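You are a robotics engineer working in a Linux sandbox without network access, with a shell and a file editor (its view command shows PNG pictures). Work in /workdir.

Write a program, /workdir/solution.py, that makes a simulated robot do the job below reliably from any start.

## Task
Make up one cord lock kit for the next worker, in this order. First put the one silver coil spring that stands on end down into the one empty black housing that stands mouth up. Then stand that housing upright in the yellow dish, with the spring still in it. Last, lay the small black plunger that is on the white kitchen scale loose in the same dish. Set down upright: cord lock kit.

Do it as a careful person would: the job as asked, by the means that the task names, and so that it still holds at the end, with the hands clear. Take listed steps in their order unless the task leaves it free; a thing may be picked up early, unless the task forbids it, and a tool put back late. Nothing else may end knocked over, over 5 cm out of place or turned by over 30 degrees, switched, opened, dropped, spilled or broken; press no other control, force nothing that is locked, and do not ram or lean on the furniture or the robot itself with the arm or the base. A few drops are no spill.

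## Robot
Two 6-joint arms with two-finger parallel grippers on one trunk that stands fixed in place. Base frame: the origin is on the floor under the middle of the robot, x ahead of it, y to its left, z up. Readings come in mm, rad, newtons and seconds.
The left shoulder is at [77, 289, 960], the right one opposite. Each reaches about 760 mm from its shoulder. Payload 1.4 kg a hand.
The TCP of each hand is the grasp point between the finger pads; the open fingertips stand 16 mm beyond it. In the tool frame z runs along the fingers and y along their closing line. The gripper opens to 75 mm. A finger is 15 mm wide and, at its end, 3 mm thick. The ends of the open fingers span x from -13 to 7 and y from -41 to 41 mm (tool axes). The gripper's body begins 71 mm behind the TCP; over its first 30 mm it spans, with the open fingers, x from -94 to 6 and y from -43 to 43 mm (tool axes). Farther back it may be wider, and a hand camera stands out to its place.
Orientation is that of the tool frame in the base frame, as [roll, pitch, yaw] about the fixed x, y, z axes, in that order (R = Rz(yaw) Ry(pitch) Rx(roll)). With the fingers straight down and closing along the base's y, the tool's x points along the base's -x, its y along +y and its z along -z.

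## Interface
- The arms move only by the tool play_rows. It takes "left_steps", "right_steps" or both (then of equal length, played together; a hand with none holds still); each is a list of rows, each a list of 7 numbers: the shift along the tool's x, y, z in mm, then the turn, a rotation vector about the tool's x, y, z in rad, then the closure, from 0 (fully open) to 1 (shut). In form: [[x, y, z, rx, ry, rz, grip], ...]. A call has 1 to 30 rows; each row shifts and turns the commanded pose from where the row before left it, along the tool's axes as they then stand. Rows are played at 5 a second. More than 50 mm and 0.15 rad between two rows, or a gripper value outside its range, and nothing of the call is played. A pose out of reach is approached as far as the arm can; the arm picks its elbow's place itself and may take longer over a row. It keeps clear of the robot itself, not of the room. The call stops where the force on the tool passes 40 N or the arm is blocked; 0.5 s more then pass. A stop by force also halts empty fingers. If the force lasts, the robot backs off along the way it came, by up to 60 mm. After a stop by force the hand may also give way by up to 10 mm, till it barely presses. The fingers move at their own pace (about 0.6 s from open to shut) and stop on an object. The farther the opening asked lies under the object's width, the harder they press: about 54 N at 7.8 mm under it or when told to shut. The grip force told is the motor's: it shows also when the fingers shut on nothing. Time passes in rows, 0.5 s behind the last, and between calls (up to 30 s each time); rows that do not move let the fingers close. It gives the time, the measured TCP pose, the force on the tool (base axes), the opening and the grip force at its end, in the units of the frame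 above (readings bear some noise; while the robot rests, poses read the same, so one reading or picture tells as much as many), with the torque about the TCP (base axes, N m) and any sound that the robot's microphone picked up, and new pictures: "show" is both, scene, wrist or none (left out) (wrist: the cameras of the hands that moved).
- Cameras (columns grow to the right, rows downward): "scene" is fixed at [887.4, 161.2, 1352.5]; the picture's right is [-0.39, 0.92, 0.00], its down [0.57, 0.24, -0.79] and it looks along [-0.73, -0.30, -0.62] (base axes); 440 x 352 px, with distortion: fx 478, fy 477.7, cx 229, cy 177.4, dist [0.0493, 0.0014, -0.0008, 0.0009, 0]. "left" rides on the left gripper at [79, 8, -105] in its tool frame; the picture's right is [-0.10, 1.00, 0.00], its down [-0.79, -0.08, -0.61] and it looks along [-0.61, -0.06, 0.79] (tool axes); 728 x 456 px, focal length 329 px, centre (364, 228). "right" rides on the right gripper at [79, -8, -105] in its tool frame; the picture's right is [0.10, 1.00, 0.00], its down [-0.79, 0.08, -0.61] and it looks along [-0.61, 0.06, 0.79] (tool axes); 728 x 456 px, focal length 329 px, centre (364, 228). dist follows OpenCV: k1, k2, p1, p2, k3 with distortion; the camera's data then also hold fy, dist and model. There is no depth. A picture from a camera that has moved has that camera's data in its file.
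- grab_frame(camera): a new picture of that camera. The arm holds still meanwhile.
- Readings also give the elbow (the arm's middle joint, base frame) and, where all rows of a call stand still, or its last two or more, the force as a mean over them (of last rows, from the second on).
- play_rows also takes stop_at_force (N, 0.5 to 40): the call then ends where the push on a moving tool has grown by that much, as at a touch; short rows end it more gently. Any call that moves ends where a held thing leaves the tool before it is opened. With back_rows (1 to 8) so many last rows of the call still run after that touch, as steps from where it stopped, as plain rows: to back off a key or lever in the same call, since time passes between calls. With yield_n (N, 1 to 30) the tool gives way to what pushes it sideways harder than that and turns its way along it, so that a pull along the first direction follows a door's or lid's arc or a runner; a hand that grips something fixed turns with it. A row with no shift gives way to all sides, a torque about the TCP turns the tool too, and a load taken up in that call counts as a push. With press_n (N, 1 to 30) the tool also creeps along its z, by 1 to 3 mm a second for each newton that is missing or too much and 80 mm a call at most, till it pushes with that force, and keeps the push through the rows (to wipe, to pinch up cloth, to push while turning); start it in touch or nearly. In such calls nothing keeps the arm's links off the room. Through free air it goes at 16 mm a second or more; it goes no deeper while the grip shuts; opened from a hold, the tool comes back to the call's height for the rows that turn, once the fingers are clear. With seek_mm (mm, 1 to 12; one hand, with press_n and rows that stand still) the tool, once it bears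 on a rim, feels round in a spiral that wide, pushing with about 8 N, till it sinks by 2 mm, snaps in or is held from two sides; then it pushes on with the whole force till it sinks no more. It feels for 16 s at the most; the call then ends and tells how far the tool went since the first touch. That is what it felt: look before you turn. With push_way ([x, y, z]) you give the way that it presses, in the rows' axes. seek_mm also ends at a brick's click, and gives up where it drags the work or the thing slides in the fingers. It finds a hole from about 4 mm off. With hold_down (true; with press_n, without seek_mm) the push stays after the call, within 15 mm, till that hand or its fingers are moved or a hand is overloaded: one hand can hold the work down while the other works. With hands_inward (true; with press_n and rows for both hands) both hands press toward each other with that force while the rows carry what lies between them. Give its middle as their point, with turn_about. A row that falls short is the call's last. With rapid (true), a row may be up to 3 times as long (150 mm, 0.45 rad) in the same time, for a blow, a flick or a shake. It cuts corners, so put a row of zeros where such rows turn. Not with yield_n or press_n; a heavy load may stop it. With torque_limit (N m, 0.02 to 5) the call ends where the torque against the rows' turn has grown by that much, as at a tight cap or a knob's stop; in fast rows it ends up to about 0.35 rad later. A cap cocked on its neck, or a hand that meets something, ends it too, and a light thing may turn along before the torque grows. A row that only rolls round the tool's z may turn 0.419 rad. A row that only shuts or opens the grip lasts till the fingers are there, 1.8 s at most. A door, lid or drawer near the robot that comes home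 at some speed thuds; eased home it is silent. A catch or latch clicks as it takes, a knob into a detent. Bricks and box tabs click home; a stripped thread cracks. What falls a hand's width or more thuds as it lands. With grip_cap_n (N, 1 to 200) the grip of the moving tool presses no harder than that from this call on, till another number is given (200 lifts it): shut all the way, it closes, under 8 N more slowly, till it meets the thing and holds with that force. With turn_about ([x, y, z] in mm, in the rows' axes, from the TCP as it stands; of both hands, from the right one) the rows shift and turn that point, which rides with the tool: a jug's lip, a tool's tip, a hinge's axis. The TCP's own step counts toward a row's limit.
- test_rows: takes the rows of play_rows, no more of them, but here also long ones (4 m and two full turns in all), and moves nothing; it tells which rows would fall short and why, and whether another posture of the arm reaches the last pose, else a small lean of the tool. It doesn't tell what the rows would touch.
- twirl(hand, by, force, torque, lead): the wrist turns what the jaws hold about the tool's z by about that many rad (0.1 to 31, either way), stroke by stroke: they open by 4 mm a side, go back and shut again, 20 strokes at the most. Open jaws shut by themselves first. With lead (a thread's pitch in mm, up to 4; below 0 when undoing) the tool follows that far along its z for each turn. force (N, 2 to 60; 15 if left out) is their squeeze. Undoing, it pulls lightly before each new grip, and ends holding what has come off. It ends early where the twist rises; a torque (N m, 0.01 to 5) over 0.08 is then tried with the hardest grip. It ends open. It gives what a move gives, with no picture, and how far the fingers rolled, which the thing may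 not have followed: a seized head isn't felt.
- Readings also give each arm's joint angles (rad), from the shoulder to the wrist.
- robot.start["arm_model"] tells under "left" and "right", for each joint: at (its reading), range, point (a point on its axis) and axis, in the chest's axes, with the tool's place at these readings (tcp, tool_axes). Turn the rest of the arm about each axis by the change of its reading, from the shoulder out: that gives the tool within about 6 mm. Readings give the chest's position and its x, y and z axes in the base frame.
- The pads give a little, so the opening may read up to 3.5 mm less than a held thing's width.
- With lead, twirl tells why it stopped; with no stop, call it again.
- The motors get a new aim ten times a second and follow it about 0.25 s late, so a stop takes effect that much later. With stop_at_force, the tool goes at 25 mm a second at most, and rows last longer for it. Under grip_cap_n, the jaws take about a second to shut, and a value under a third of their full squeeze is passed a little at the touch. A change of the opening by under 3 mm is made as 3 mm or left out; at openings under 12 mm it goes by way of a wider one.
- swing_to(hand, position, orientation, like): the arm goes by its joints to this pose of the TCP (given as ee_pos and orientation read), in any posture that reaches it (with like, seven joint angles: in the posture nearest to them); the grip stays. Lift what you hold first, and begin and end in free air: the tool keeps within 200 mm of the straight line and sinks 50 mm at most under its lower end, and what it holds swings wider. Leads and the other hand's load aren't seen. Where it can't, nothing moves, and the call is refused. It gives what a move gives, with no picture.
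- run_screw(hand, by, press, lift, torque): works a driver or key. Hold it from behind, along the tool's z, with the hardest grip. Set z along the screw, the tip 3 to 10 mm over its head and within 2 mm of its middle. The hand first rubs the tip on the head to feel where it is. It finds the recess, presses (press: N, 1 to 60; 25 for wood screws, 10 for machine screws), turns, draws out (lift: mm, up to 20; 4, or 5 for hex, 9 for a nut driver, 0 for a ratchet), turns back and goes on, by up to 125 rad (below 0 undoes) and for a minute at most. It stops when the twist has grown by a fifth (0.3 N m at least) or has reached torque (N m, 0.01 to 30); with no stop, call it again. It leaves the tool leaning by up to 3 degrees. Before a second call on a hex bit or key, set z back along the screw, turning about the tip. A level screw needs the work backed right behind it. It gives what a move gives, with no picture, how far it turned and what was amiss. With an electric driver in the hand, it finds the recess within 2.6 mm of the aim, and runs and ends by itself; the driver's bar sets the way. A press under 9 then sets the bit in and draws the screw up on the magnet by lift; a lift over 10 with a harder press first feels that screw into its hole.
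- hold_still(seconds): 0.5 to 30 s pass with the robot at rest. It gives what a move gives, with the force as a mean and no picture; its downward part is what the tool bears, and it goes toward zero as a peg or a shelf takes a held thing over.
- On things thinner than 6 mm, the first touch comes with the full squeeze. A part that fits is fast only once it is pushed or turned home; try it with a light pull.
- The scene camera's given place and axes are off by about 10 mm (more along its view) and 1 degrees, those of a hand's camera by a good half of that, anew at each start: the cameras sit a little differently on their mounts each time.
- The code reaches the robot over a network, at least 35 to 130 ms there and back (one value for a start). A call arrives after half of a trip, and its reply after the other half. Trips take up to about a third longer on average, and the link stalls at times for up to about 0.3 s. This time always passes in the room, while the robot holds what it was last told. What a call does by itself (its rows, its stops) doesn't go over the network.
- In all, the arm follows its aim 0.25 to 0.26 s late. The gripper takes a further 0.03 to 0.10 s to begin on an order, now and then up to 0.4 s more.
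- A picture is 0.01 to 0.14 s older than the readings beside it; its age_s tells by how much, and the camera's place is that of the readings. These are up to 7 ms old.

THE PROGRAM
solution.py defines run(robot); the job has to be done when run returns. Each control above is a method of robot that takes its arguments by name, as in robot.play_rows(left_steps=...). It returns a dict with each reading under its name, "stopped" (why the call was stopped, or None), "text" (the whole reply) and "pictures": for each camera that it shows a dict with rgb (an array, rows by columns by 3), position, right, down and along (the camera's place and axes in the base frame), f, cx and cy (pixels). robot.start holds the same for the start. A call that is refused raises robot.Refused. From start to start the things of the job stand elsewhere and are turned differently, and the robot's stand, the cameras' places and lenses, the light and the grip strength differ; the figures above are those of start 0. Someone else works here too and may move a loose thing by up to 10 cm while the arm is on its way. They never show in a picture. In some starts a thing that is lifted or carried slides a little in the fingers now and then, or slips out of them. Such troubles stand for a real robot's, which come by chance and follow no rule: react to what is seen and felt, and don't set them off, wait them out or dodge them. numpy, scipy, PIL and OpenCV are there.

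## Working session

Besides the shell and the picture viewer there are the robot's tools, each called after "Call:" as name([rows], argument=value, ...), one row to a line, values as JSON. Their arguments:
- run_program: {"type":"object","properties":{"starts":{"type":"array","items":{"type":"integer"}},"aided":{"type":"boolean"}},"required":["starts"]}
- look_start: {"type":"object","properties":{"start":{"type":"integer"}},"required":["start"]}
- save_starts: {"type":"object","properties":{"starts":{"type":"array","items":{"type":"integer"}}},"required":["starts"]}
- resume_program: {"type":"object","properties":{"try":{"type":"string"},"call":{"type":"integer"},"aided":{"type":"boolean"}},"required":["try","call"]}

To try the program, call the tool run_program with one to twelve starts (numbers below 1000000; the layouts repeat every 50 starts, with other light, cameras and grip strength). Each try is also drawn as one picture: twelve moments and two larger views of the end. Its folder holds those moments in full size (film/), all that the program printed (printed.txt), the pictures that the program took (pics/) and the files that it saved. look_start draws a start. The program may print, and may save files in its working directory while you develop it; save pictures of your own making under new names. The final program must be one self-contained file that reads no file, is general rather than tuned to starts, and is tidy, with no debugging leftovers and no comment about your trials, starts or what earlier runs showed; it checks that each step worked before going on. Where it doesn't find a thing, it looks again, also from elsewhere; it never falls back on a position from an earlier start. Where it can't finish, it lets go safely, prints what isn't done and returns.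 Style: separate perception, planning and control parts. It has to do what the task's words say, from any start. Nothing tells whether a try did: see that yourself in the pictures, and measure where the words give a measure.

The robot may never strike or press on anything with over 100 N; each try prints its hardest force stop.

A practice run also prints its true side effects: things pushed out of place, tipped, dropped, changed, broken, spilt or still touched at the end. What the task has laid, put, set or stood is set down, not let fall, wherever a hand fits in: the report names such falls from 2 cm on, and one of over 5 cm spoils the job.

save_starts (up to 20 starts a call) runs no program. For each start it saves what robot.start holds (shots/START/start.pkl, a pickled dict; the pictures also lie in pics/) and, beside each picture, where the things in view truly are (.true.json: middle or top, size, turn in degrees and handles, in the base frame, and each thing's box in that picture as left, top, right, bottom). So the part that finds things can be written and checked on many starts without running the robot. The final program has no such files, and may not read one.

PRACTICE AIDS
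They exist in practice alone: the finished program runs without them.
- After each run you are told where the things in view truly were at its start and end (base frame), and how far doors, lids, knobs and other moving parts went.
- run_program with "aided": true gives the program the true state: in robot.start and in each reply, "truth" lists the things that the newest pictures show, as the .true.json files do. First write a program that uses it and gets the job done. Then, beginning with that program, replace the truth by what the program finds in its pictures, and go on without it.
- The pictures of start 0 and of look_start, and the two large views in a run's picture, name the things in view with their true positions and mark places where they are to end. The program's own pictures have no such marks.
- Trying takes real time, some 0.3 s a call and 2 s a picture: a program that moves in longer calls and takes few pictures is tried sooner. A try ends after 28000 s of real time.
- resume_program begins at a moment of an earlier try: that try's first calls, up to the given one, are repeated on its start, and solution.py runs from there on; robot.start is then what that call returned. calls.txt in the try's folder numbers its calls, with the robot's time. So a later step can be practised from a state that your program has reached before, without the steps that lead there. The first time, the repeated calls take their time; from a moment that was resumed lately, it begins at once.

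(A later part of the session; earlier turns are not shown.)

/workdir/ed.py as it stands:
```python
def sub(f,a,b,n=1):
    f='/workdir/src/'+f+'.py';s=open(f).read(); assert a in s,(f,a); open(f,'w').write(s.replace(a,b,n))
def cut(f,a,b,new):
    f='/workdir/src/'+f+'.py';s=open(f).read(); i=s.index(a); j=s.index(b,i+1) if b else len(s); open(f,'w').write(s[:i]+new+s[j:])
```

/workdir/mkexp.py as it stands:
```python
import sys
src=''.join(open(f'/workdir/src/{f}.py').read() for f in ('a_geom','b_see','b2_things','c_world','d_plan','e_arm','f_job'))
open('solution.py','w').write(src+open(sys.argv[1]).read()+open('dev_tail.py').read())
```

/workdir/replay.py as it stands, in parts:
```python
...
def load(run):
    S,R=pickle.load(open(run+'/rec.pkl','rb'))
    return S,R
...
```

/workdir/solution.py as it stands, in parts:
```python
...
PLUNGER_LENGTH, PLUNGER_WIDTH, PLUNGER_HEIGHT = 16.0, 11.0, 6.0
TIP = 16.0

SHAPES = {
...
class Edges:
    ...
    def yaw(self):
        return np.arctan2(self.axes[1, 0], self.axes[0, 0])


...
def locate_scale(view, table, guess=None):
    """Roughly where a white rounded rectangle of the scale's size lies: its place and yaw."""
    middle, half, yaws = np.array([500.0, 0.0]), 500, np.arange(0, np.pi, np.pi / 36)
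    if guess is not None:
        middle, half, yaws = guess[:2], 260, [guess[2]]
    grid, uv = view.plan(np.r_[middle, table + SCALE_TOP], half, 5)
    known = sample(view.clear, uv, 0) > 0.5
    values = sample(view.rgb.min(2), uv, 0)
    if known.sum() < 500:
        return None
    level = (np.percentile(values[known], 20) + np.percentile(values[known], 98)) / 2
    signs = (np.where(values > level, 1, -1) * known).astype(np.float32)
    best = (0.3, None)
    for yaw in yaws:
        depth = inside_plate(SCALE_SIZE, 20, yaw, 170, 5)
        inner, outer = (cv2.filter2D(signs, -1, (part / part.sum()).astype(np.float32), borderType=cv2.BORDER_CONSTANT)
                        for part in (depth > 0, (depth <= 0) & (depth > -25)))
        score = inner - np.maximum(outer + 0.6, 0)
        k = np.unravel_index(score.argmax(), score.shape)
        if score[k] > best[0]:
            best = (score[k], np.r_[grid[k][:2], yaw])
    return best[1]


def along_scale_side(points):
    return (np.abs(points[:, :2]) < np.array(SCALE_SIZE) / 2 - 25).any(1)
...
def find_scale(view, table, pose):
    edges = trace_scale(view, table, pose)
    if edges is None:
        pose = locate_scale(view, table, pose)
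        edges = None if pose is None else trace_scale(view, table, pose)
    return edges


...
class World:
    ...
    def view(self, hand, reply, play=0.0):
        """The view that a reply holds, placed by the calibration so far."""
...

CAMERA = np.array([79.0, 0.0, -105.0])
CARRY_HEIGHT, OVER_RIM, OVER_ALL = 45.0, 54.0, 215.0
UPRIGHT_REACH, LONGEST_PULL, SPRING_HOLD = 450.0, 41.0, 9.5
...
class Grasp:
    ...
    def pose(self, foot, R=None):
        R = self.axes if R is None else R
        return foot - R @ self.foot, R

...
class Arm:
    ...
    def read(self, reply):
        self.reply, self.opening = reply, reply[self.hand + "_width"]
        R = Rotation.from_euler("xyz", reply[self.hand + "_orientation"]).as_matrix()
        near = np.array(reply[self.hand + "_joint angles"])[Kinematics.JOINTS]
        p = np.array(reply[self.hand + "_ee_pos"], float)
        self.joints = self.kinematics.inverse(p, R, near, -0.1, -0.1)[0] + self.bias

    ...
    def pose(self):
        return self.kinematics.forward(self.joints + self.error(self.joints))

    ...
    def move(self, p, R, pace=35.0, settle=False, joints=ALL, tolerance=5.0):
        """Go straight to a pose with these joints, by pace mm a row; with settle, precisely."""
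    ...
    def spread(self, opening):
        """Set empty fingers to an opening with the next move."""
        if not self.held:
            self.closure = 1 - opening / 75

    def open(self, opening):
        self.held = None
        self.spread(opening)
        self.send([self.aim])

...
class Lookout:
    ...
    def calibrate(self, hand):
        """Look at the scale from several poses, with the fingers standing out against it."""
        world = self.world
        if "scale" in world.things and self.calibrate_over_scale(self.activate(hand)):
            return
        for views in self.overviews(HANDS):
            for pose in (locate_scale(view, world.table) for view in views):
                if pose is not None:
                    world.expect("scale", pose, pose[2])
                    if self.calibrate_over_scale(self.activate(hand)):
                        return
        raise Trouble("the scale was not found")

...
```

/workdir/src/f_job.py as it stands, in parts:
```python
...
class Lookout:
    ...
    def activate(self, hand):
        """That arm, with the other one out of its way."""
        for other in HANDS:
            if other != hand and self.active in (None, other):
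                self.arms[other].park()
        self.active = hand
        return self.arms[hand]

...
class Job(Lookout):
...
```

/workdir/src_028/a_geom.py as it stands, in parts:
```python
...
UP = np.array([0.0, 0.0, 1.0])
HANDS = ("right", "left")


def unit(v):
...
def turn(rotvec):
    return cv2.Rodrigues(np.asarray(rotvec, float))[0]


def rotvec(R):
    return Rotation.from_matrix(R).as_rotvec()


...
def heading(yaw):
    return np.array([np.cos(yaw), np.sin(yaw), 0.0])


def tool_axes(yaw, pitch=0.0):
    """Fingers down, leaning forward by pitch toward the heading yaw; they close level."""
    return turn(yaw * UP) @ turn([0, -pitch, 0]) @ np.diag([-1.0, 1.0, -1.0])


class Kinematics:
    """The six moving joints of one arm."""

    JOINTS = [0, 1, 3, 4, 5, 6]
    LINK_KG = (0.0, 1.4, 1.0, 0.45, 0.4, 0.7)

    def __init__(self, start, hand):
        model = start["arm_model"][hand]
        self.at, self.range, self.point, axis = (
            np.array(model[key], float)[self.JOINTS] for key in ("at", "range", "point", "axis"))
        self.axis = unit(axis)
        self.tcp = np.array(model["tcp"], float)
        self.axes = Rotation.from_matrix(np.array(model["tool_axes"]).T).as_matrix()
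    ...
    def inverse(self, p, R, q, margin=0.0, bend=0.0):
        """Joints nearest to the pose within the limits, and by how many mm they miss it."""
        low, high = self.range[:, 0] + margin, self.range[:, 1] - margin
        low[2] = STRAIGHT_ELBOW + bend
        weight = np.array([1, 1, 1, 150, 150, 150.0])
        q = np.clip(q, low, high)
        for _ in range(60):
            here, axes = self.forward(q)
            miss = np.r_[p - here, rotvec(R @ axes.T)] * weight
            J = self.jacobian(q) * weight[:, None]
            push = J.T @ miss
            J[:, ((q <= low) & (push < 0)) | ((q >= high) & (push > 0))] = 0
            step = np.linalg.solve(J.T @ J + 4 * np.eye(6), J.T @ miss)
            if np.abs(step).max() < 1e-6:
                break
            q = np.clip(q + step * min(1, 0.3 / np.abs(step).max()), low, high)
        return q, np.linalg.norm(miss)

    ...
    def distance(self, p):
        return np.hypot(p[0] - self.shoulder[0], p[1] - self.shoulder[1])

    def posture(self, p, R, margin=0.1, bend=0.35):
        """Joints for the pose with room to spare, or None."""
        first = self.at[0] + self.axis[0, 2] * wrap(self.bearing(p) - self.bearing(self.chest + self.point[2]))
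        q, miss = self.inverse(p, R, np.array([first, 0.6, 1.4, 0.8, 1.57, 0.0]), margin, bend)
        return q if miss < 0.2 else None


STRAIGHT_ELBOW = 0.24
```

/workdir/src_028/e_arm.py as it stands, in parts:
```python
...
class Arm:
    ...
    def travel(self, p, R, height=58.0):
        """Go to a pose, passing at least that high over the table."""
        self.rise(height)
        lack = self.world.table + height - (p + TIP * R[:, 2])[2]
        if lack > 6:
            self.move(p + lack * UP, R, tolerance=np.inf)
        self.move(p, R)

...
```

View /workdir/m.png

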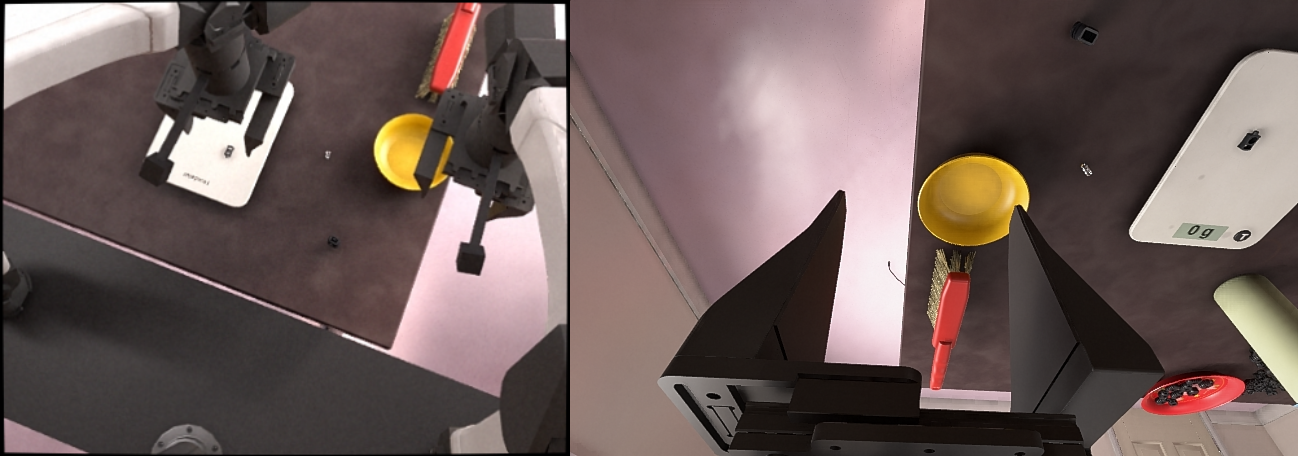

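```bash
cd /workdir && cat > e11.py <<'E'
def run(robot):
    job=Job(robot);arm=job.activate('right');K=arm.kinematics
    arm.travel(np.r_[K.shoulder[:2]+[300,0],930.],tool_axes(0),100)
    p0,R0=arm.command
    for pitch in (0,25):
      for z in (775,850,930,1000):
        for b in (-40,0,25,50,75):
            out=[]
            for r in range(80,300,20):
                p=np.r_[K.shoulder[:2]+r*heading(np.radians(b))[:2],z];R=tool_axes(np.radians(b),np.radians(pitch))
                q=K.posture(p,R)
                if q is None: out.append('  -  ');continue
                pm=np.r_[K.shoulder[:2]+300*heading(np.radians(b))[:2],930.];Rm=tool_axes(np.radians(b))
                rows=[[*map(float,R0.T@(pm-p0)),*map(float,rotvec(R0.T@Rm)),0.],[*map(float,Rm.T@(p-pm)),*map(float,rotvec(Rm.T@R)),0.]]
                t=robot.test_rows(right_steps=rows)['text']
                out.append(('B' if 'body' in t else 'X' if 'short' in t and 'row' in t and 'would' in t and 'none' not in t.lower() else ' ')+'%4.1f'%q[1])
                if len(out)==1 and b==0 and z==930: print(t[:300])
            print(pitch,z,b,' '.join(out))
    print(t[:300])
E
python mkexp.py e11.py
```

```text
(no output)
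```

Call:
run_program(starts=[133])

```text
start 133: the program ran to its end; ended at 59 s after 397 calls; force stops 0; side effects: none; picture: runs/031_start133/film.png
truly, at the start (base frame, mm): coil spring middle [421.0, -12.0, 758.0], turned 149.0 degrees; housing pocket top [296.0, -68.0, 752.0], turned -103.0 degrees; cord lock housing with spring middle [296.0, -68.0, 762.0], turned -103.0 degrees; yellow dish top [462.0, -132.0, 757.0], turned 128.0 degrees; cord lock plunger middle [366.0, 127.0, 771.0], turned 90.0 degrees; kitchen scale middle [400.0, 157.0, 759.0], turned 90.0 degrees; yellow parts dish middle [462.0, -132.0, 769.0], turned 128.0 degrees; kitchen scale tare button middle [486.0, 212.0, 769.0], slid to -0.0 (shut 0.0, open 2.0); hand brush middle [700.0, -133.0, 789.0], turned 180.0 degrees; green drinking bottle middle [600.0, 307.0, 849.0], turned 90.0 degrees
truly, at the end (base frame, mm): coil spring middle [421.0, -12.0, 758.0], turned 149.0 degrees; housing pocket top [296.0, -68.0, 752.0], turned -103.0 degrees; cord lock housing with spring middle [296.0, -68.0, 762.0], turned -103.0 degrees; yellow dish top [462.0, -132.0, 757.0], turned 128.0 degrees; cord lock plunger middle [366.0, 127.0, 771.0], turned 90.0 degrees; yellow parts dish middle [462.0, -132.0, 769.0], turned 128.0 degrees; kitchen scale middle [400.0, 157.0, 759.0], turned 90.0 degrees; kitchen scale tare button middle [486.0, 212.0, 769.0], slid to -0.0 (shut 0.0, open 2.0); green drinking bottle middle [600.0, 307.0, 849.0], turned 90.0 degrees; hand brush middle [700.0, -133.0, 789.0], turned 180.0 degrees; cord lock housing middle [615.0, 577.0, 756.0], turned 79.0 degrees
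truly, parts that move: kitchen scale tare button slides from 0 (shut) to 2 (open) mm: -0 at the start, -0 to -0 on the way, -0 at the end
0, 0.0] rad about the base axes)
0 930 0 B-0.6 B-0.5  -0.4  -0.3  -0.2  -0.2  -0.1  -0.0   0.1   0.1   0.2
0 930 25 B-0.6 B-0.5  -0.4  -0.3  -0.2  -0.2  -0.1  -0.0   0.1   0.1   0.2
0 930 50 B-0.6 B-0.5  -0.4  -0.3  -0.2  -0.2  -0.1  -0.0   0.1   0.1   0.2
0 930 75 B-0.6 B-0.5  -0.4  -0.3  -0.2  -0.2  -0.1  -0.0   0.1   0.1   0.2
0 1000 -40   -     -     -     -    -0.3  -0.2  -0.1  -0.0   0.0   0.1   0.2
0 1000 0   -     -     -     -    -0.3  -0.2  -0.1  -0.0   0.0   0.1   0.2
0 1000 25   -     -     -     -    -0.3  -0.2  -0.1  -0.0   0.0   0.1   0.2
0 1000 50   -     -     -     -    -0.3  -0.2  -0.1  -0.0   0.0   0.1   0.2
0 1000 75   -     -     -     -    -0.3  -0.2  -0.1  -0.0   0.0   0.1   0.2
25 775 -40   -     -     -     -     -   B-0.2 B-0.1 B 0.0 B 0.1 B 0.1 B 0.2
25 775 0   -     -     -     -     -   B-0.2 B-0.1 B 0.0 B 0.1   0.1   0.2
25 775 25   -     -     -     -     -   B-0.2 B-0.1 B 0.0 B 0.1   0.1   0.2
25 775 50   -     -     -     -     -   B-0.2 B-0.1 B 0.0 B 0.1 B 0.1 B 0.2
25 775 75   -     -     -     -     -   B-0.2 B-0.1 B 0.0 B 0.1 B 0.1 B 0.2
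25 850 -40 B-1.2 B-1.1 B-0.9 B-0.8 B-0.6 B-0.5  -0.4  -0.3  -0.2  -0.1  -0.1
25 850 0 B-1.2 B-1.1 B-0.9 B-0.8 B-0.6 B-0.5  -0.4  -0.3  -0.2  -0.1  -0.1
25 850 25 B-1.2 B-1.1 B-0.9 B-0.8 B-0.6 B-0.5  -0.4  -0.3  -0.2  -0.1  -0.1
25 850 50 B-1.2 B-1.1 B-0.9 B-0.8 B-0.6 B-0.5 B-0.4 B-0.3  -0.2  -0.1  -0.1
25 850 75 B-1.2 B-1.1 B-0.9 B-0.8 B-0.6 B-0.5 B-0.4 B-0.3 B-0.2 B-0.1 B-0.1
25 930 -40 B-1.1 B-1.0 B-0.9 B-0.8 B-0.7 B-0.6  -0.5  -0.4  -0.3  -0.3  -0.2
right hand would fall short: row 2 (row 2: the arm would meet the robot's body; short by 91.0 mm and 0.175 rad; no clear posture reaches the last pose from here; it does with the tool turned by [0.332, 0.367, 0.157] rad about the base axes)
25 930 0 B-1.1 B-1.0 B-0.9 B-0.8 B-0.7 B-0.6  -0.5  -0.4  -0.3  -0.3  -0.2
25 930 25 B-1.1 B-1.0 B-0.9 B-0.8 B-0.7 B-0.6  -0.5  -0.4  -0.3  -0.3  -0.2
25 930 50 B-1.1 B-1.0 B-0.9 B-0.8 B-0.7 B-0.6  -0.5  -0.4  -0.3  -0.3  -0.2
25 930 75 B-1.1 B-1.0 B-0.9 B-0.8 B-0.7 B-0.6  -0.5  -0.4  -0.3  -0.3  -0.2
25 1000 -40  -1.0  -0.9  -0.8  -0.7  -0.7  -0.6  -0.5  -0.4  -0.4  -0.3  -0.2
25 1000 0  -1.0  -0.9  -0.8  -0.7  -0.7  -0.6  -0.5  -0.4  -0.4  -0.3  -0.2
25 1000 25  -1.0  -0.9  -0.8  -0.7  -0.7  -0.6  -0.5  -0.4  -0.4  -0.3  -0.2
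25 1000 50  -1.0  -0.9  -0.8  -0.7  -0.7  -0.6  -0.5  -0.4  -0.4  -0.3  -0.2
25 1000 75  -1.0  -0.9  -0.8  -0.7  -0.7  -0.6  -0.5  -0.4  -0.4  -0.3  -0.2
every row is in reach
```

```bash
cd /workdir && head -18 runs/031_start133/printed.txt | cut -c1-120
```

```text
0 775 -40 B-0.2 B-0.1 B 0.0 B 0.1 B 0.1   0.2   0.3   0.3   0.4   0.4   0.5
0 775 0 B-0.2 B-0.1 B 0.0 B 0.1   0.1   0.2   0.3   0.3   0.4   0.4   0.5
0 775 25 B-0.2 B-0.1 B 0.0 B 0.1   0.1   0.2   0.3   0.3   0.4   0.4   0.5
0 775 50 B-0.2 B-0.1 B 0.0 B 0.1 B 0.1 B 0.2 B 0.3 B 0.3 B 0.4   0.4   0.5
0 775 75 B-0.2 B-0.1 B 0.0 B 0.1 B 0.1 B 0.2 B 0.3 B 0.3 B 0.4 B 0.4 B 0.5
0 850 -40 B-0.5 B-0.4 B-0.3 B-0.2 B-0.1  -0.0   0.0   0.1   0.2   0.2   0.3
0 850 0 B-0.5 B-0.4 B-0.3 B-0.2 B-0.1  -0.0   0.0   0.1   0.2   0.2   0.3
0 850 25 B-0.5 B-0.4 B-0.3 B-0.2 B-0.1  -0.0   0.0   0.1   0.2   0.2   0.3
0 850 50 B-0.5 B-0.4 B-0.3 B-0.2 B-0.1 B-0.0 B 0.0   0.1   0.2   0.2   0.3
0 850 75 B-0.5 B-0.4 B-0.3 B-0.2 B-0.1 B-0.0 B 0.0 B 0.1 B 0.2 B 0.2 B 0.3
0 930 -40 B-0.6 B-0.5  -0.4  -0.3  -0.2  -0.2  -0.1  -0.0   0.1   0.1   0.2
right hand would fall short: row 2 (row 2: the arm would meet the robot's body; short by 42.0 mm and 0.0 rad; no clear p
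0 930 0 B-0.6 B-0.5  -0.4  -0.3  -0.2  -0.2  -0.1  -0.0   0.1   0.1   0.2
0 930 25 B-0.6 B-0.5  -0.4  -0.3  -0.2  -0.2  -0.1  -0.0   0.1   0.1   0.2
0 930 50 B-0.6 B-0.5  -0.4  -0.3  -0.2  -0.2  -0.1  -0.0   0.1   0.1   0.2
0 930 75 B-0.6 B-0.5  -0.4  -0.3  -0.2  -0.2  -0.1  -0.0   0.1   0.1   0.2
0 1000 -40   -     -     -     -    -0.3  -0.2  -0.1  -0.0   0.0   0.1   0.2
0 1000 0   -     -     -     -    -0.3  -0.2  -0.1  -0.0   0.0   0.1   0.2
```

```bash
cd /workdir && cat > p3.py <<'E'
from ed import *
sub('a_geom','''        return q if miss < 0.2 else None

''','''        return q if miss < 0.2 and self.clears_body(p, R) else None

    def clears_body(self, p, R):
        """Whether the hand keeps off the arm's own column and the robot's stand."""
        tip, camera = p + TIP * R[:, 2], p + R @ CAMERA
        return self.distance(camera) > 100 and all(x > 230 or z > 870 for x, _, z in (tip, camera))

''')
sub('a_geom','''

STRAIGHT_ELBOW = 0.24
''','')
sub('a_geom','''HANDS = ("right", "left")
''','''HANDS = ("right", "left")
TIP, CAMERA = 16.0, np.array([79.0, 0.0, -105.0])
''')
sub('a_geom','low[2] = STRAIGHT_ELBOW + bend','low[2] = self.STRAIGHT_ELBOW + bend')
sub('a_geom','''    LINK_KG =''','''    STRAIGHT_ELBOW = 0.24
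    LINK_KG =''')
sub('b_see','TIP = 16.0\n','')
sub('d_plan','CAMERA = np.array([79.0, 0.0, -105.0])\n','')
sub('b_see','''a white rounded rectangle of the scale's size lies: its place and yaw."""''','''a white rounded rectangle of the scale's size lies: a score, and its place and yaw or None."""''')
sub('b_see','''    if known.sum() < 500:
        return None''','''    if known.sum() < 500:
        return 0.0, None''')
sub('b_see','''    return best[1]


def along_scale_side''','''    return best


def along_scale_side''')
sub('b_see','pose = locate_scale(view, table, pose)','pose = locate_scale(view, table, pose)[1]')
sub('f_job','for pose in (locate_scale(view, world.table) for view in views):','for _, pose in sorted((locate_scale(view, world.table) for view in views), key=lambda fit: -fit[0]):')
E
python p3.py; tail -5 src/a_geom.py; python build.py; cat lib.py | head -30; cat > t67.py <<'E'
from replay import *
import glob,json
G={};exec(open('solution.py').read(),G)
for f in sorted(glob.glob('shots/*/start.pkl'),key=lambda f:int(f.split('/')[1])):
    S=pickle.load(open(f,'rb'))
    W=G['World'](S)
    T=[t for j in glob.glob(f[:-9]+'pics/*.true.json') for t in json.load(open(j)) if t['name']=='kitchen scale'][0]
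    vs=[G['View'](S['pictures']['scene'])]+[W.view(h,S) for h in G['HANDS']]
    r=[G['locate_scale'](v,750) for v in vs]
    print(f.split('/')[1],[(round(float(s),2),None if p is None else int(np.linalg.norm(p[:2]-T['centre'][:2]))) for s,p in r])
E
python t67.py
cat > e12.py <<'E'
def run(robot):
    job=Job(robot);job.activate('right');arm=job.arms['right'];K=arm.kinematics
    out=[]
    for r,b,pitch in ((300,20,0),(430,30,0),(380,10,20)):
        R=tool_axes(np.radians(b),np.radians(pitch));p=np.r_[K.shoulder[:2]+r*heading(np.radians(b))[:2],850.];F=turn(np.radians(b)*UP)
        arm.spread(20);arm.travel(p+30*UP,R)
        for k in range(3): arm.move(p+6*UP,R,4,settle=True)
        for rep in range(10):
            arm.move(p,R,4,settle=True)
            row=[(arm.pose()[0]-p)@F]
            for z in (6,12,18):
                q=arm.pose()[0]
                arm.move(p-z*UP+F[:,1]*row[0][1],R,2.0 if rep%2 else 1.0,joints=arm.IN_PLANE)
                row.append((arm.pose()[0]-p+z*UP)@F)
            out.append((r,rep,np.array(row)))
            arm.move(p+6*UP,R,4)
    pickle.dump(out,open('ex.pkl','wb'))
E
python mkexp.py e12.py
```

```text
    def clears_body(self, p, R):
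        """Whether the hand keeps off the arm's own column and the robot's stand."""
        tip, camera = p + TIP * R[:, 2], p + R @ CAMERA
        return self.distance(camera) > 100 and all(x > 230 or z > 870 for x, _, z in (tip, camera))
import pickle,json,glob,sys,time
for _f in ('a_geom','b_see','b2_things','c_world','d_plan'): exec(compile(open(f'/workdir/src/{_f}.py').read(),_f,'exec'),globals())
np.set_printoptions(suppress=True,linewidth=220,precision=2)
def loadlog(p):
    L=pickle.load(open(p+'/log.pkl','rb'));return L,{t['name']:t for t in L[0][2].get('truth',[])}
def truth(s):
    T={}
    for f in sorted(glob.glob(f'shots/{s}/pics/*.true.json')):
        J=json.load(open(f)); J=J if isinstance(J,list) else J.get('things',J)
        for t in J: T.setdefault(t['name'],t)
    return T
def shot(s): return pickle.load(open(f'shots/{s}/start.pkl','rb'))
def ctr(t): return np.array(t.get('centre',t.get('top')),float)
class Plot:
    def __init__(s,xl,yl,title='',w=400,h=260,gx=None,gy=None):
        s.xl,s.yl,s.w,s.h=xl,yl,w,h;s.im=np.full((h,w,3),255,np.uint8)
        for g,l,ax in((gx,xl,0),(gy,yl,1)):
            if g:
                for t in np.arange(np.ceil(l[0]/g)*g,l[1],g):
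                    a,b=(s.px(t,yl[0]),s.px(t,yl[1])) if ax==0 else (s.px(xl[0],t),s.px(xl[1],t))
                    cv2.line(s.im,a,b,(0,0,0) if abs(t)<1e-9 else (220,220,220),1);cv2.putText(s.im,'%g'%round(t,3),(a[0]+2,a[1]-2),0,.35,(90,90,90),1)
        cv2.putText(s.im,title,(30,14),0,.5,(0,0,0),1);cv2.rectangle(s.im,(0,0),(w-1,h-1),(0,0,0))
    def px(s,x,y): return int((x-s.xl[0])/(s.xl[1]-s.xl[0])*s.w),int((s.yl[1]-y)/(s.yl[1]-s.yl[0])*s.h)
    def dots(s,x,y,c=(255,0,0)):
        for a,b in zip(x,y): cv2.circle(s.im,s.px(a,b),1,c,-1)
def sheet(ims,n,out='m.png'):
    ims=[getattr(i,'im',i) for i in ims]
    while len(ims)%n: ims.append(0*ims[0])
    cv2.imwrite(out,np.vstack([np.hstack(ims[i:i+n]) for i in range(0,len(ims),n)]))
def zoom(v,u,w=36,k=3,gam=.6,marks=(),text=''):Traceback (most recent call last):
  File "/workdir/t67.py", line 7, in <module>
    T=[t for j in glob.glob(f[:-9]+'pics/*.true.json') for t in json.load(open(j)) if t['name']=='kitchen scale'][0]
                                                                                      ~^^^^^^^^
TypeError: string indices must be integers, not 'str'
```

Call:
run_program(starts=[124,103,134,120,126])

```text
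start 124: the program ran to its end; ended at 553 s after 166 calls; force stops 0; side effects: none; picture: runs/032_start124/film.png
truly, at the start (base frame, mm): coil spring middle [391.0, -117.0, 758.0], turned 65.0 degrees; housing pocket top [442.0, -169.0, 752.0], turned -128.0 degrees; cord lock housing with spring middle [442.0, -169.0, 762.0], turned -128.0 degrees; yellow dish top [621.0, -52.0, 757.0], turned 75.0 degrees; cord lock plunger middle [416.0, 104.0, 771.0], turned 90.0 degrees; kitchen scale middle [450.0, 134.0, 759.0], turned 90.0 degrees; kitchen scale tare button middle [536.0, 189.0, 769.0], slid to -0.0 (shut 0.0, open 2.0); yellow parts dish middle [621.0, -52.0, 769.0], turned 75.0 degrees; bottle cap middle [650.0, 284.0, 940.0], turned 90.0 degrees; green drinking bottle middle [650.0, 284.0, 849.0], turned 90.0 degrees
truly, at the end (base frame, mm): coil spring middle [391.0, -117.0, 758.0], turned 65.0 degrees; housing pocket top [442.0, -169.0, 752.0], turned -128.0 degrees; cord lock housing with spring middle [442.0, -169.0, 762.0], turned -128.0 degrees; yellow dish top [621.0, -52.0, 757.0], turned 75.0 degrees; cord lock plunger middle [416.0, 104.0, 771.0], turned 90.0 degrees; yellow parts dish middle [621.0, -52.0, 769.0], turned 75.0 degrees; hand brush middle [750.0, -156.0, 789.0], turned 180.0 degrees; kitchen scale middle [450.0, 134.0, 759.0], turned 90.0 degrees; bottle cap middle [650.0, 284.0, 940.0], turned 90.0 degrees; kitchen scale tare button middle [536.0, 189.0, 769.0], slid to -0.0 (shut 0.0, open 2.0); green drinking bottle middle [650.0, 284.0, 849.0], turned 90.0 degrees
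truly, parts that move: kitchen scale tare button slides from 0 (shut) to 2 (open) mm: -0 at the start, -0 to -0 on the way, -0 at the end

start 103: the program ran to its end; ended at 552 s after 166 calls; force stops 0; side effects: none; picture: runs/032_start103/film.png
truly, at the start (base frame, mm): coil spring middle [475.0, -201.0, 758.0], turned 179.0 degrees; housing pocket top [447.0, -139.0, 752.0], turned -134.0 degrees; cord lock housing with spring middle [447.0, -139.0, 762.0], turned -134.0 degrees; yellow dish top [672.0, -126.0, 757.0], turned 67.0 degrees; cord lock plunger middle [416.0, -1.0, 771.0], turned 90.0 degrees; kitchen scale middle [450.0, 29.0, 759.0], turned 90.0 degrees; kitchen scale tare button middle [536.0, 84.0, 769.0], slid to -0.0 (shut 0.0, open 2.0); bottle cap middle [650.0, 179.0, 940.0], turned 90.0 degrees; yellow parts dish middle [672.0, -126.0, 769.0], turned 67.0 degrees; hand brush middle [750.0, -261.0, 789.0], turned 180.0 degrees; green drinking bottle middle [650.0, 179.0, 849.0], turned 90.0 degrees
truly, at the end (base frame, mm): coil spring middle [475.0, -201.0, 758.0], turned 179.0 degrees; housing pocket top [447.0, -139.0, 752.0], turned -134.0 degrees; cord lock housing with spring middle [447.0, -139.0, 762.0], turned -134.0 degrees; yellow dish top [672.0, -126.0, 757.0], turned 67.0 degrees; cord lock plunger middle [416.0, -1.0, 771.0], turned 90.0 degrees; yellow parts dish middle [672.0, -126.0, 769.0], turned 67.0 degrees; kitchen scale middle [450.0, 29.0, 759.0], turned 90.0 degrees; hand brush middle [750.0, -261.0, 789.0], turned 180.0 degrees; kitchen scale tare button middle [536.0, 84.0, 769.0], slid to -0.0 (shut 0.0, open 2.0); bottle cap middle [650.0, 179.0, 940.0], turned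 90.0 degrees
truly, parts that move: kitchen scale tare button slides from 0 (shut) to 2 (open) mm: -0 at the start, -0 to -0 on the way, -0 at the end

start 134: the program ran to its end; ended at 562 s after 166 calls; force stops 0; side effects: none; picture: runs/032_start134/film.png
truly, at the start (base frame, mm): coil spring middle [354.0, -120.0, 758.0], turned 136.0 degrees; housing pocket top [339.0, -192.0, 752.0], turned 69.0 degrees; cord lock housing with spring middle [339.0, -192.0, 762.0], turned 69.0 degrees; yellow dish top [633.0, -111.0, 757.0], turned -172.0 degrees; cord lock plunger middle [366.0, 30.0, 771.0], turned 90.0 degrees; kitchen scale middle [400.0, 60.0, 759.0], turned 90.0 degrees; kitchen scale tare button middle [486.0, 115.0, 769.0], slid to -0.0 (shut 0.0, open 2.0); bottle cap middle [600.0, 210.0, 940.0], turned 90.0 degrees; green drinking bottle middle [600.0, 210.0, 849.0], turned 90.0 degrees; yellow parts dish middle [633.0, -111.0, 769.0], turned -172.0 degrees; hand brush middle [700.0, -230.0, 789.0], turned 180.0 degrees
truly, at the end (base frame, mm): coil spring middle [354.0, -120.0, 758.0], turned 136.0 degrees; housing pocket top [339.0, -192.0, 752.0], turned 69.0 degrees; cord lock housing with spring middle [339.0, -192.0, 762.0], turned 69.0 degrees; yellow dish top [633.0, -111.0, 757.0], turned -172.0 degrees; cord lock plunger middle [366.0, 30.0, 771.0], turned 90.0 degrees; hand brush middle [700.0, -230.0, 789.0], turned 180.0 degrees; yellow parts dish middle [633.0, -111.0, 769.0], turned -172.0 degrees; kitchen scale middle [400.0, 60.0, 759.0], turned 90.0 degrees; kitchen scale tare button middle [486.0, 115.0, 769.0], slid to -0.0 (shut 0.0, open 2.0); bottle cap middle [600.0, 210.0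, 940.0], turned 90.0 degrees; green drinking bottle middle [600.0, 210.0, 849.0], turned 90.0 degrees; cord lock housing middle [615.0, 527.0, 756.0], turned 79.0 degrees; cord lock plunger middle [630.0, 509.0, 753.0], turned 169.0 degrees; cord lock housing middle [640.0, 490.0, 756.0], turned 119.0 degrees; cord lock plunger middle [624.0, 551.0, 759.0], turned -11.0 degrees
truly, parts that move: kitchen scale tare button slides from 0 (shut) to 2 (open) mm: -0 at the start, -0 to -0 on the way, -0 at the end

start 120: the program ran to its end; ended at 562 s after 166 calls; force stops 0; side effects: none; picture: runs/032_start120/film.png
truly, at the start (base frame, mm): coil spring middle [365.0, -75.0, 758.0], turned -72.0 degrees; housing pocket top [328.0, -21.0, 752.0], turned -9.0 degrees; cord lock housing with spring middle [328.0, -21.0, 762.0], turned -9.0 degrees; yellow dish top [594.0, -24.0, 757.0], turned 171.0 degrees; cord lock plunger middle [419.0, 120.0, 771.0], turned 90.0 degrees; kitchen scale middle [453.0, 150.0, 759.0], turned 90.0 degrees; kitchen scale tare button middle [539.0, 205.0, 769.0], slid to -0.0 (shut 0.0, open 2.0); bottle cap middle [653.0, 300.0, 940.0], turned 90.0 degrees; yellow parts dish middle [594.0, -24.0, 769.0], turned 171.0 degrees; green drinking bottle middle [653.0, 300.0, 849.0], turned 90.0 degrees; hand brush middle [753.0, -140.0, 789.0], turned 180.0 degrees
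truly, at the end (base frame, mm): coil spring middle [365.0, -75.0, 758.0], turned -72.0 degrees; housing pocket top [328.0, -21.0, 752.0], turned -9.0 degrees; cord lock housing with spring middle [328.0, -21.0, 762.0], turned -9.0 degrees; yellow dish top [594.0, -24.0, 757.0], turned 171.0 degrees; cord lock plunger middle [419.0, 120.0, 771.0], turned 90.0 degrees; yellow parts dish middle [594.0, -24.0, 769.0], turned 171.0 degrees; hand brush middle [753.0, -140.0, 789.0], turned 180.0 degrees; kitchen scale middle [453.0, 150.0, 759.0], turned 90.0 degrees; bottle cap middle [653.0, 300.0, 940.0], turned 90.0 degrees; kitchen scale tare button middle [539.0, 205.0, 769.0], slid to -0.0 (shut 0.0, open 2.0); green drinking bottle middle [653.0, 300.0, 849.0], turned 90.0 degrees; cord lock housing middle [615.0, 527.0, 756.0], turned 79.0 degrees; cord lock plunger middle [606.0, 555.0, 753.0], turned 119.0 degrees; cord lock plunger middle [630.0, 509.0, 753.0], turned 169.0 degrees; cord lock housing middle [640.0, 490.0, 756.0], turned 119.0 degrees; cord lock plunger middle [624.0, 551.0, 759.0], turned -11.0 degrees
truly, parts that move: kitchen scale tare button slides from 0 (shut) to 2 (open) mm: -0 at the start, -0 to -0 on the way, -0 at the end

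start 126: the program ran to its end; ended at 551 s after 166 calls; force stops 0; side effects: none; picture: runs/032_start126/film.png
truly, at the start (base frame, mm): coil spring middle [264.0, -192.0, 758.0], turned -118.0 degrees; housing pocket top [367.0, -187.0, 752.0], turned -145.0 degrees; cord lock housing with spring middle [367.0, -187.0, 762.0], turned -145.0 degrees; yellow dish top [536.0, -70.0, 757.0], turned 78.0 degrees; cord lock plunger middle [366.0, 73.0, 771.0], turned 90.0 degrees; kitchen scale middle [400.0, 103.0, 759.0], turned 90.0 degrees; kitchen scale tare button middle [486.0, 158.0, 769.0], slid to -0.0 (shut 0.0, open 2.0); yellow parts dish middle [536.0, -70.0, 769.0], turned 78.0 degrees; bottle cap middle [600.0, 253.0, 940.0], turned 90.0 degrees; hand brush middle [700.0, -187.0, 789.0], turned 180.0 degrees; green drinking bottle middle [600.0, 253.0, 849.0], turned 90.0 degrees
truly, at the end (base frame, mm): coil spring middle [264.0, -192.0, 758.0], turned -118.0 degrees; housing pocket top [367.0, -187.0, 752.0], turned -145.0 degrees; cord lock housing with spring middle [367.0, -187.0, 762.0], turned -145.0 degrees; yellow dish top [536.0, -70.0, 757.0], turned 78.0 degrees; cord lock plunger middle [366.0, 73.0, 771.0], turned 90.0 degrees; yellow parts dish middle [536.0, -70.0, 769.0], turned 78.0 degrees; hand brush middle [700.0, -187.0, 789.0], turned 180.0 degrees; bottle cap middle [600.0, 253.0, 940.0], turned 90.0 degrees; kitchen scale middle [400.0, 103.0, 759.0], turned 90.0 degrees; green drinking bottle middle [600.0, 253.0, 849.0], turned 90.0 degrees; kitchen scale tare button middle [486.0, 158.0, 769.0], slid to -0.0 (shut 0.0, open 2.0); cord lock housing middle [615.0, 527.0, 756.0], turned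 79.0 degrees; cord lock plunger middle [630.0, 509.0, 753.0], turned 169.0 degrees; cord lock housing middle [640.0, 490.0, 756.0], turned 119.0 degrees; cord lock plunger middle [624.0, 551.0, 759.0], turned -11.0 degrees; cord lock plunger middle [624.0, 551.0, 753.0], turned -74.0 degrees
truly, parts that move: kitchen scale tare button slides from 0 (shut) to 2 (open) mm: -0 at the start, -0 to -0 on the way, -0 at the end
```

```bash
cd /workdir && ls && wc -l src/*.py && ls runs | tail -30
```

```text
all.pkl
ba.py
build.py
cal0.pkl
cal26.pkl
cal8.pkl
calfit.py
calfit2.py
calfit3.py
crops.py
d1.py
d2.py
d3.py
d4.py
d5.py
dev_tail.py
ds
dsl.py
e1.py
e10.py
e11.py
e12.py
e2.py
e3.py
e4.py
e5.py
e6.py
e7.py
e8.py
e9.py
ed.py
em.pk
exp_base.py
fingers.pkl
fingfit.py
fingfit2.py
h_new.py
hv.pkl
kin.py
lg.sh
lib.py
lin.pkl
m.png
m1.png
mkds.py
mkexp.py
mont.py
moves.pkl
o1.txt
o2.txt
p1.py
p2.py
p3.py
pics
r31.pkl
rect.py
replay.py
runs
scalefit.py
shots
sol_015.py
sol_016.py
sol_017.py
sol_021.py
sol_023.py
solution.py
src
src_021
src_028
start0
summ.py
t1.py
t10.py
t11.py
t12.py
t13.py
t14.py
t15.py
t16.py
t17.py
t18.py
t19.py
t2.py
t20.py
t21.py
t22.py
t23.py
t24.py
t25.py
t26.py
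t27.py
t28.py
t29.py
t3.py
t30.py
t31.py
t32.py
t33.py
t34.py
t35.py
t36.py
t37.py
t38.py
t39.py
t4.py
t40.py
t41.py
t42.py
t43.py
t44.py
t45.py
t46.py
t47.py
t48.py
t49.py
t5.py
t50.py
t51.py
t52.py
t53.py
t54.py
t54_021_start14.pkl
t54_021_start17.pkl
t55.py
t56.py
t57.py
t58.py
t59.py
t6.py
t60.py
t61.py
t62.py
t63.py
t64.py
t65.py
t66.py
t67.py
t7.py
t8.py
t9.py
tab.py
vw.py
  112 src/a_geom.py
  266 src/b2_things.py
  325 src/b_see.py
  189 src/c_world.py
  242 src/d_plan.py
  173 src/e_arm.py
  593 src/f_job.py
 1900 total
027_start119
027_start122
028_start101
028_start108
028_start114
028_start116
028_start119
028_start122
029_start116
029_start120
029_start121
029_start124
029_start126
029_start128
029_start129
029_start130
030_start100
030_start102
030_start103
030_start104
030_start131
030_start132
030_start133
030_start134
031_start133
032_start103
032_start120
032_start124
032_start126
032_start134
```

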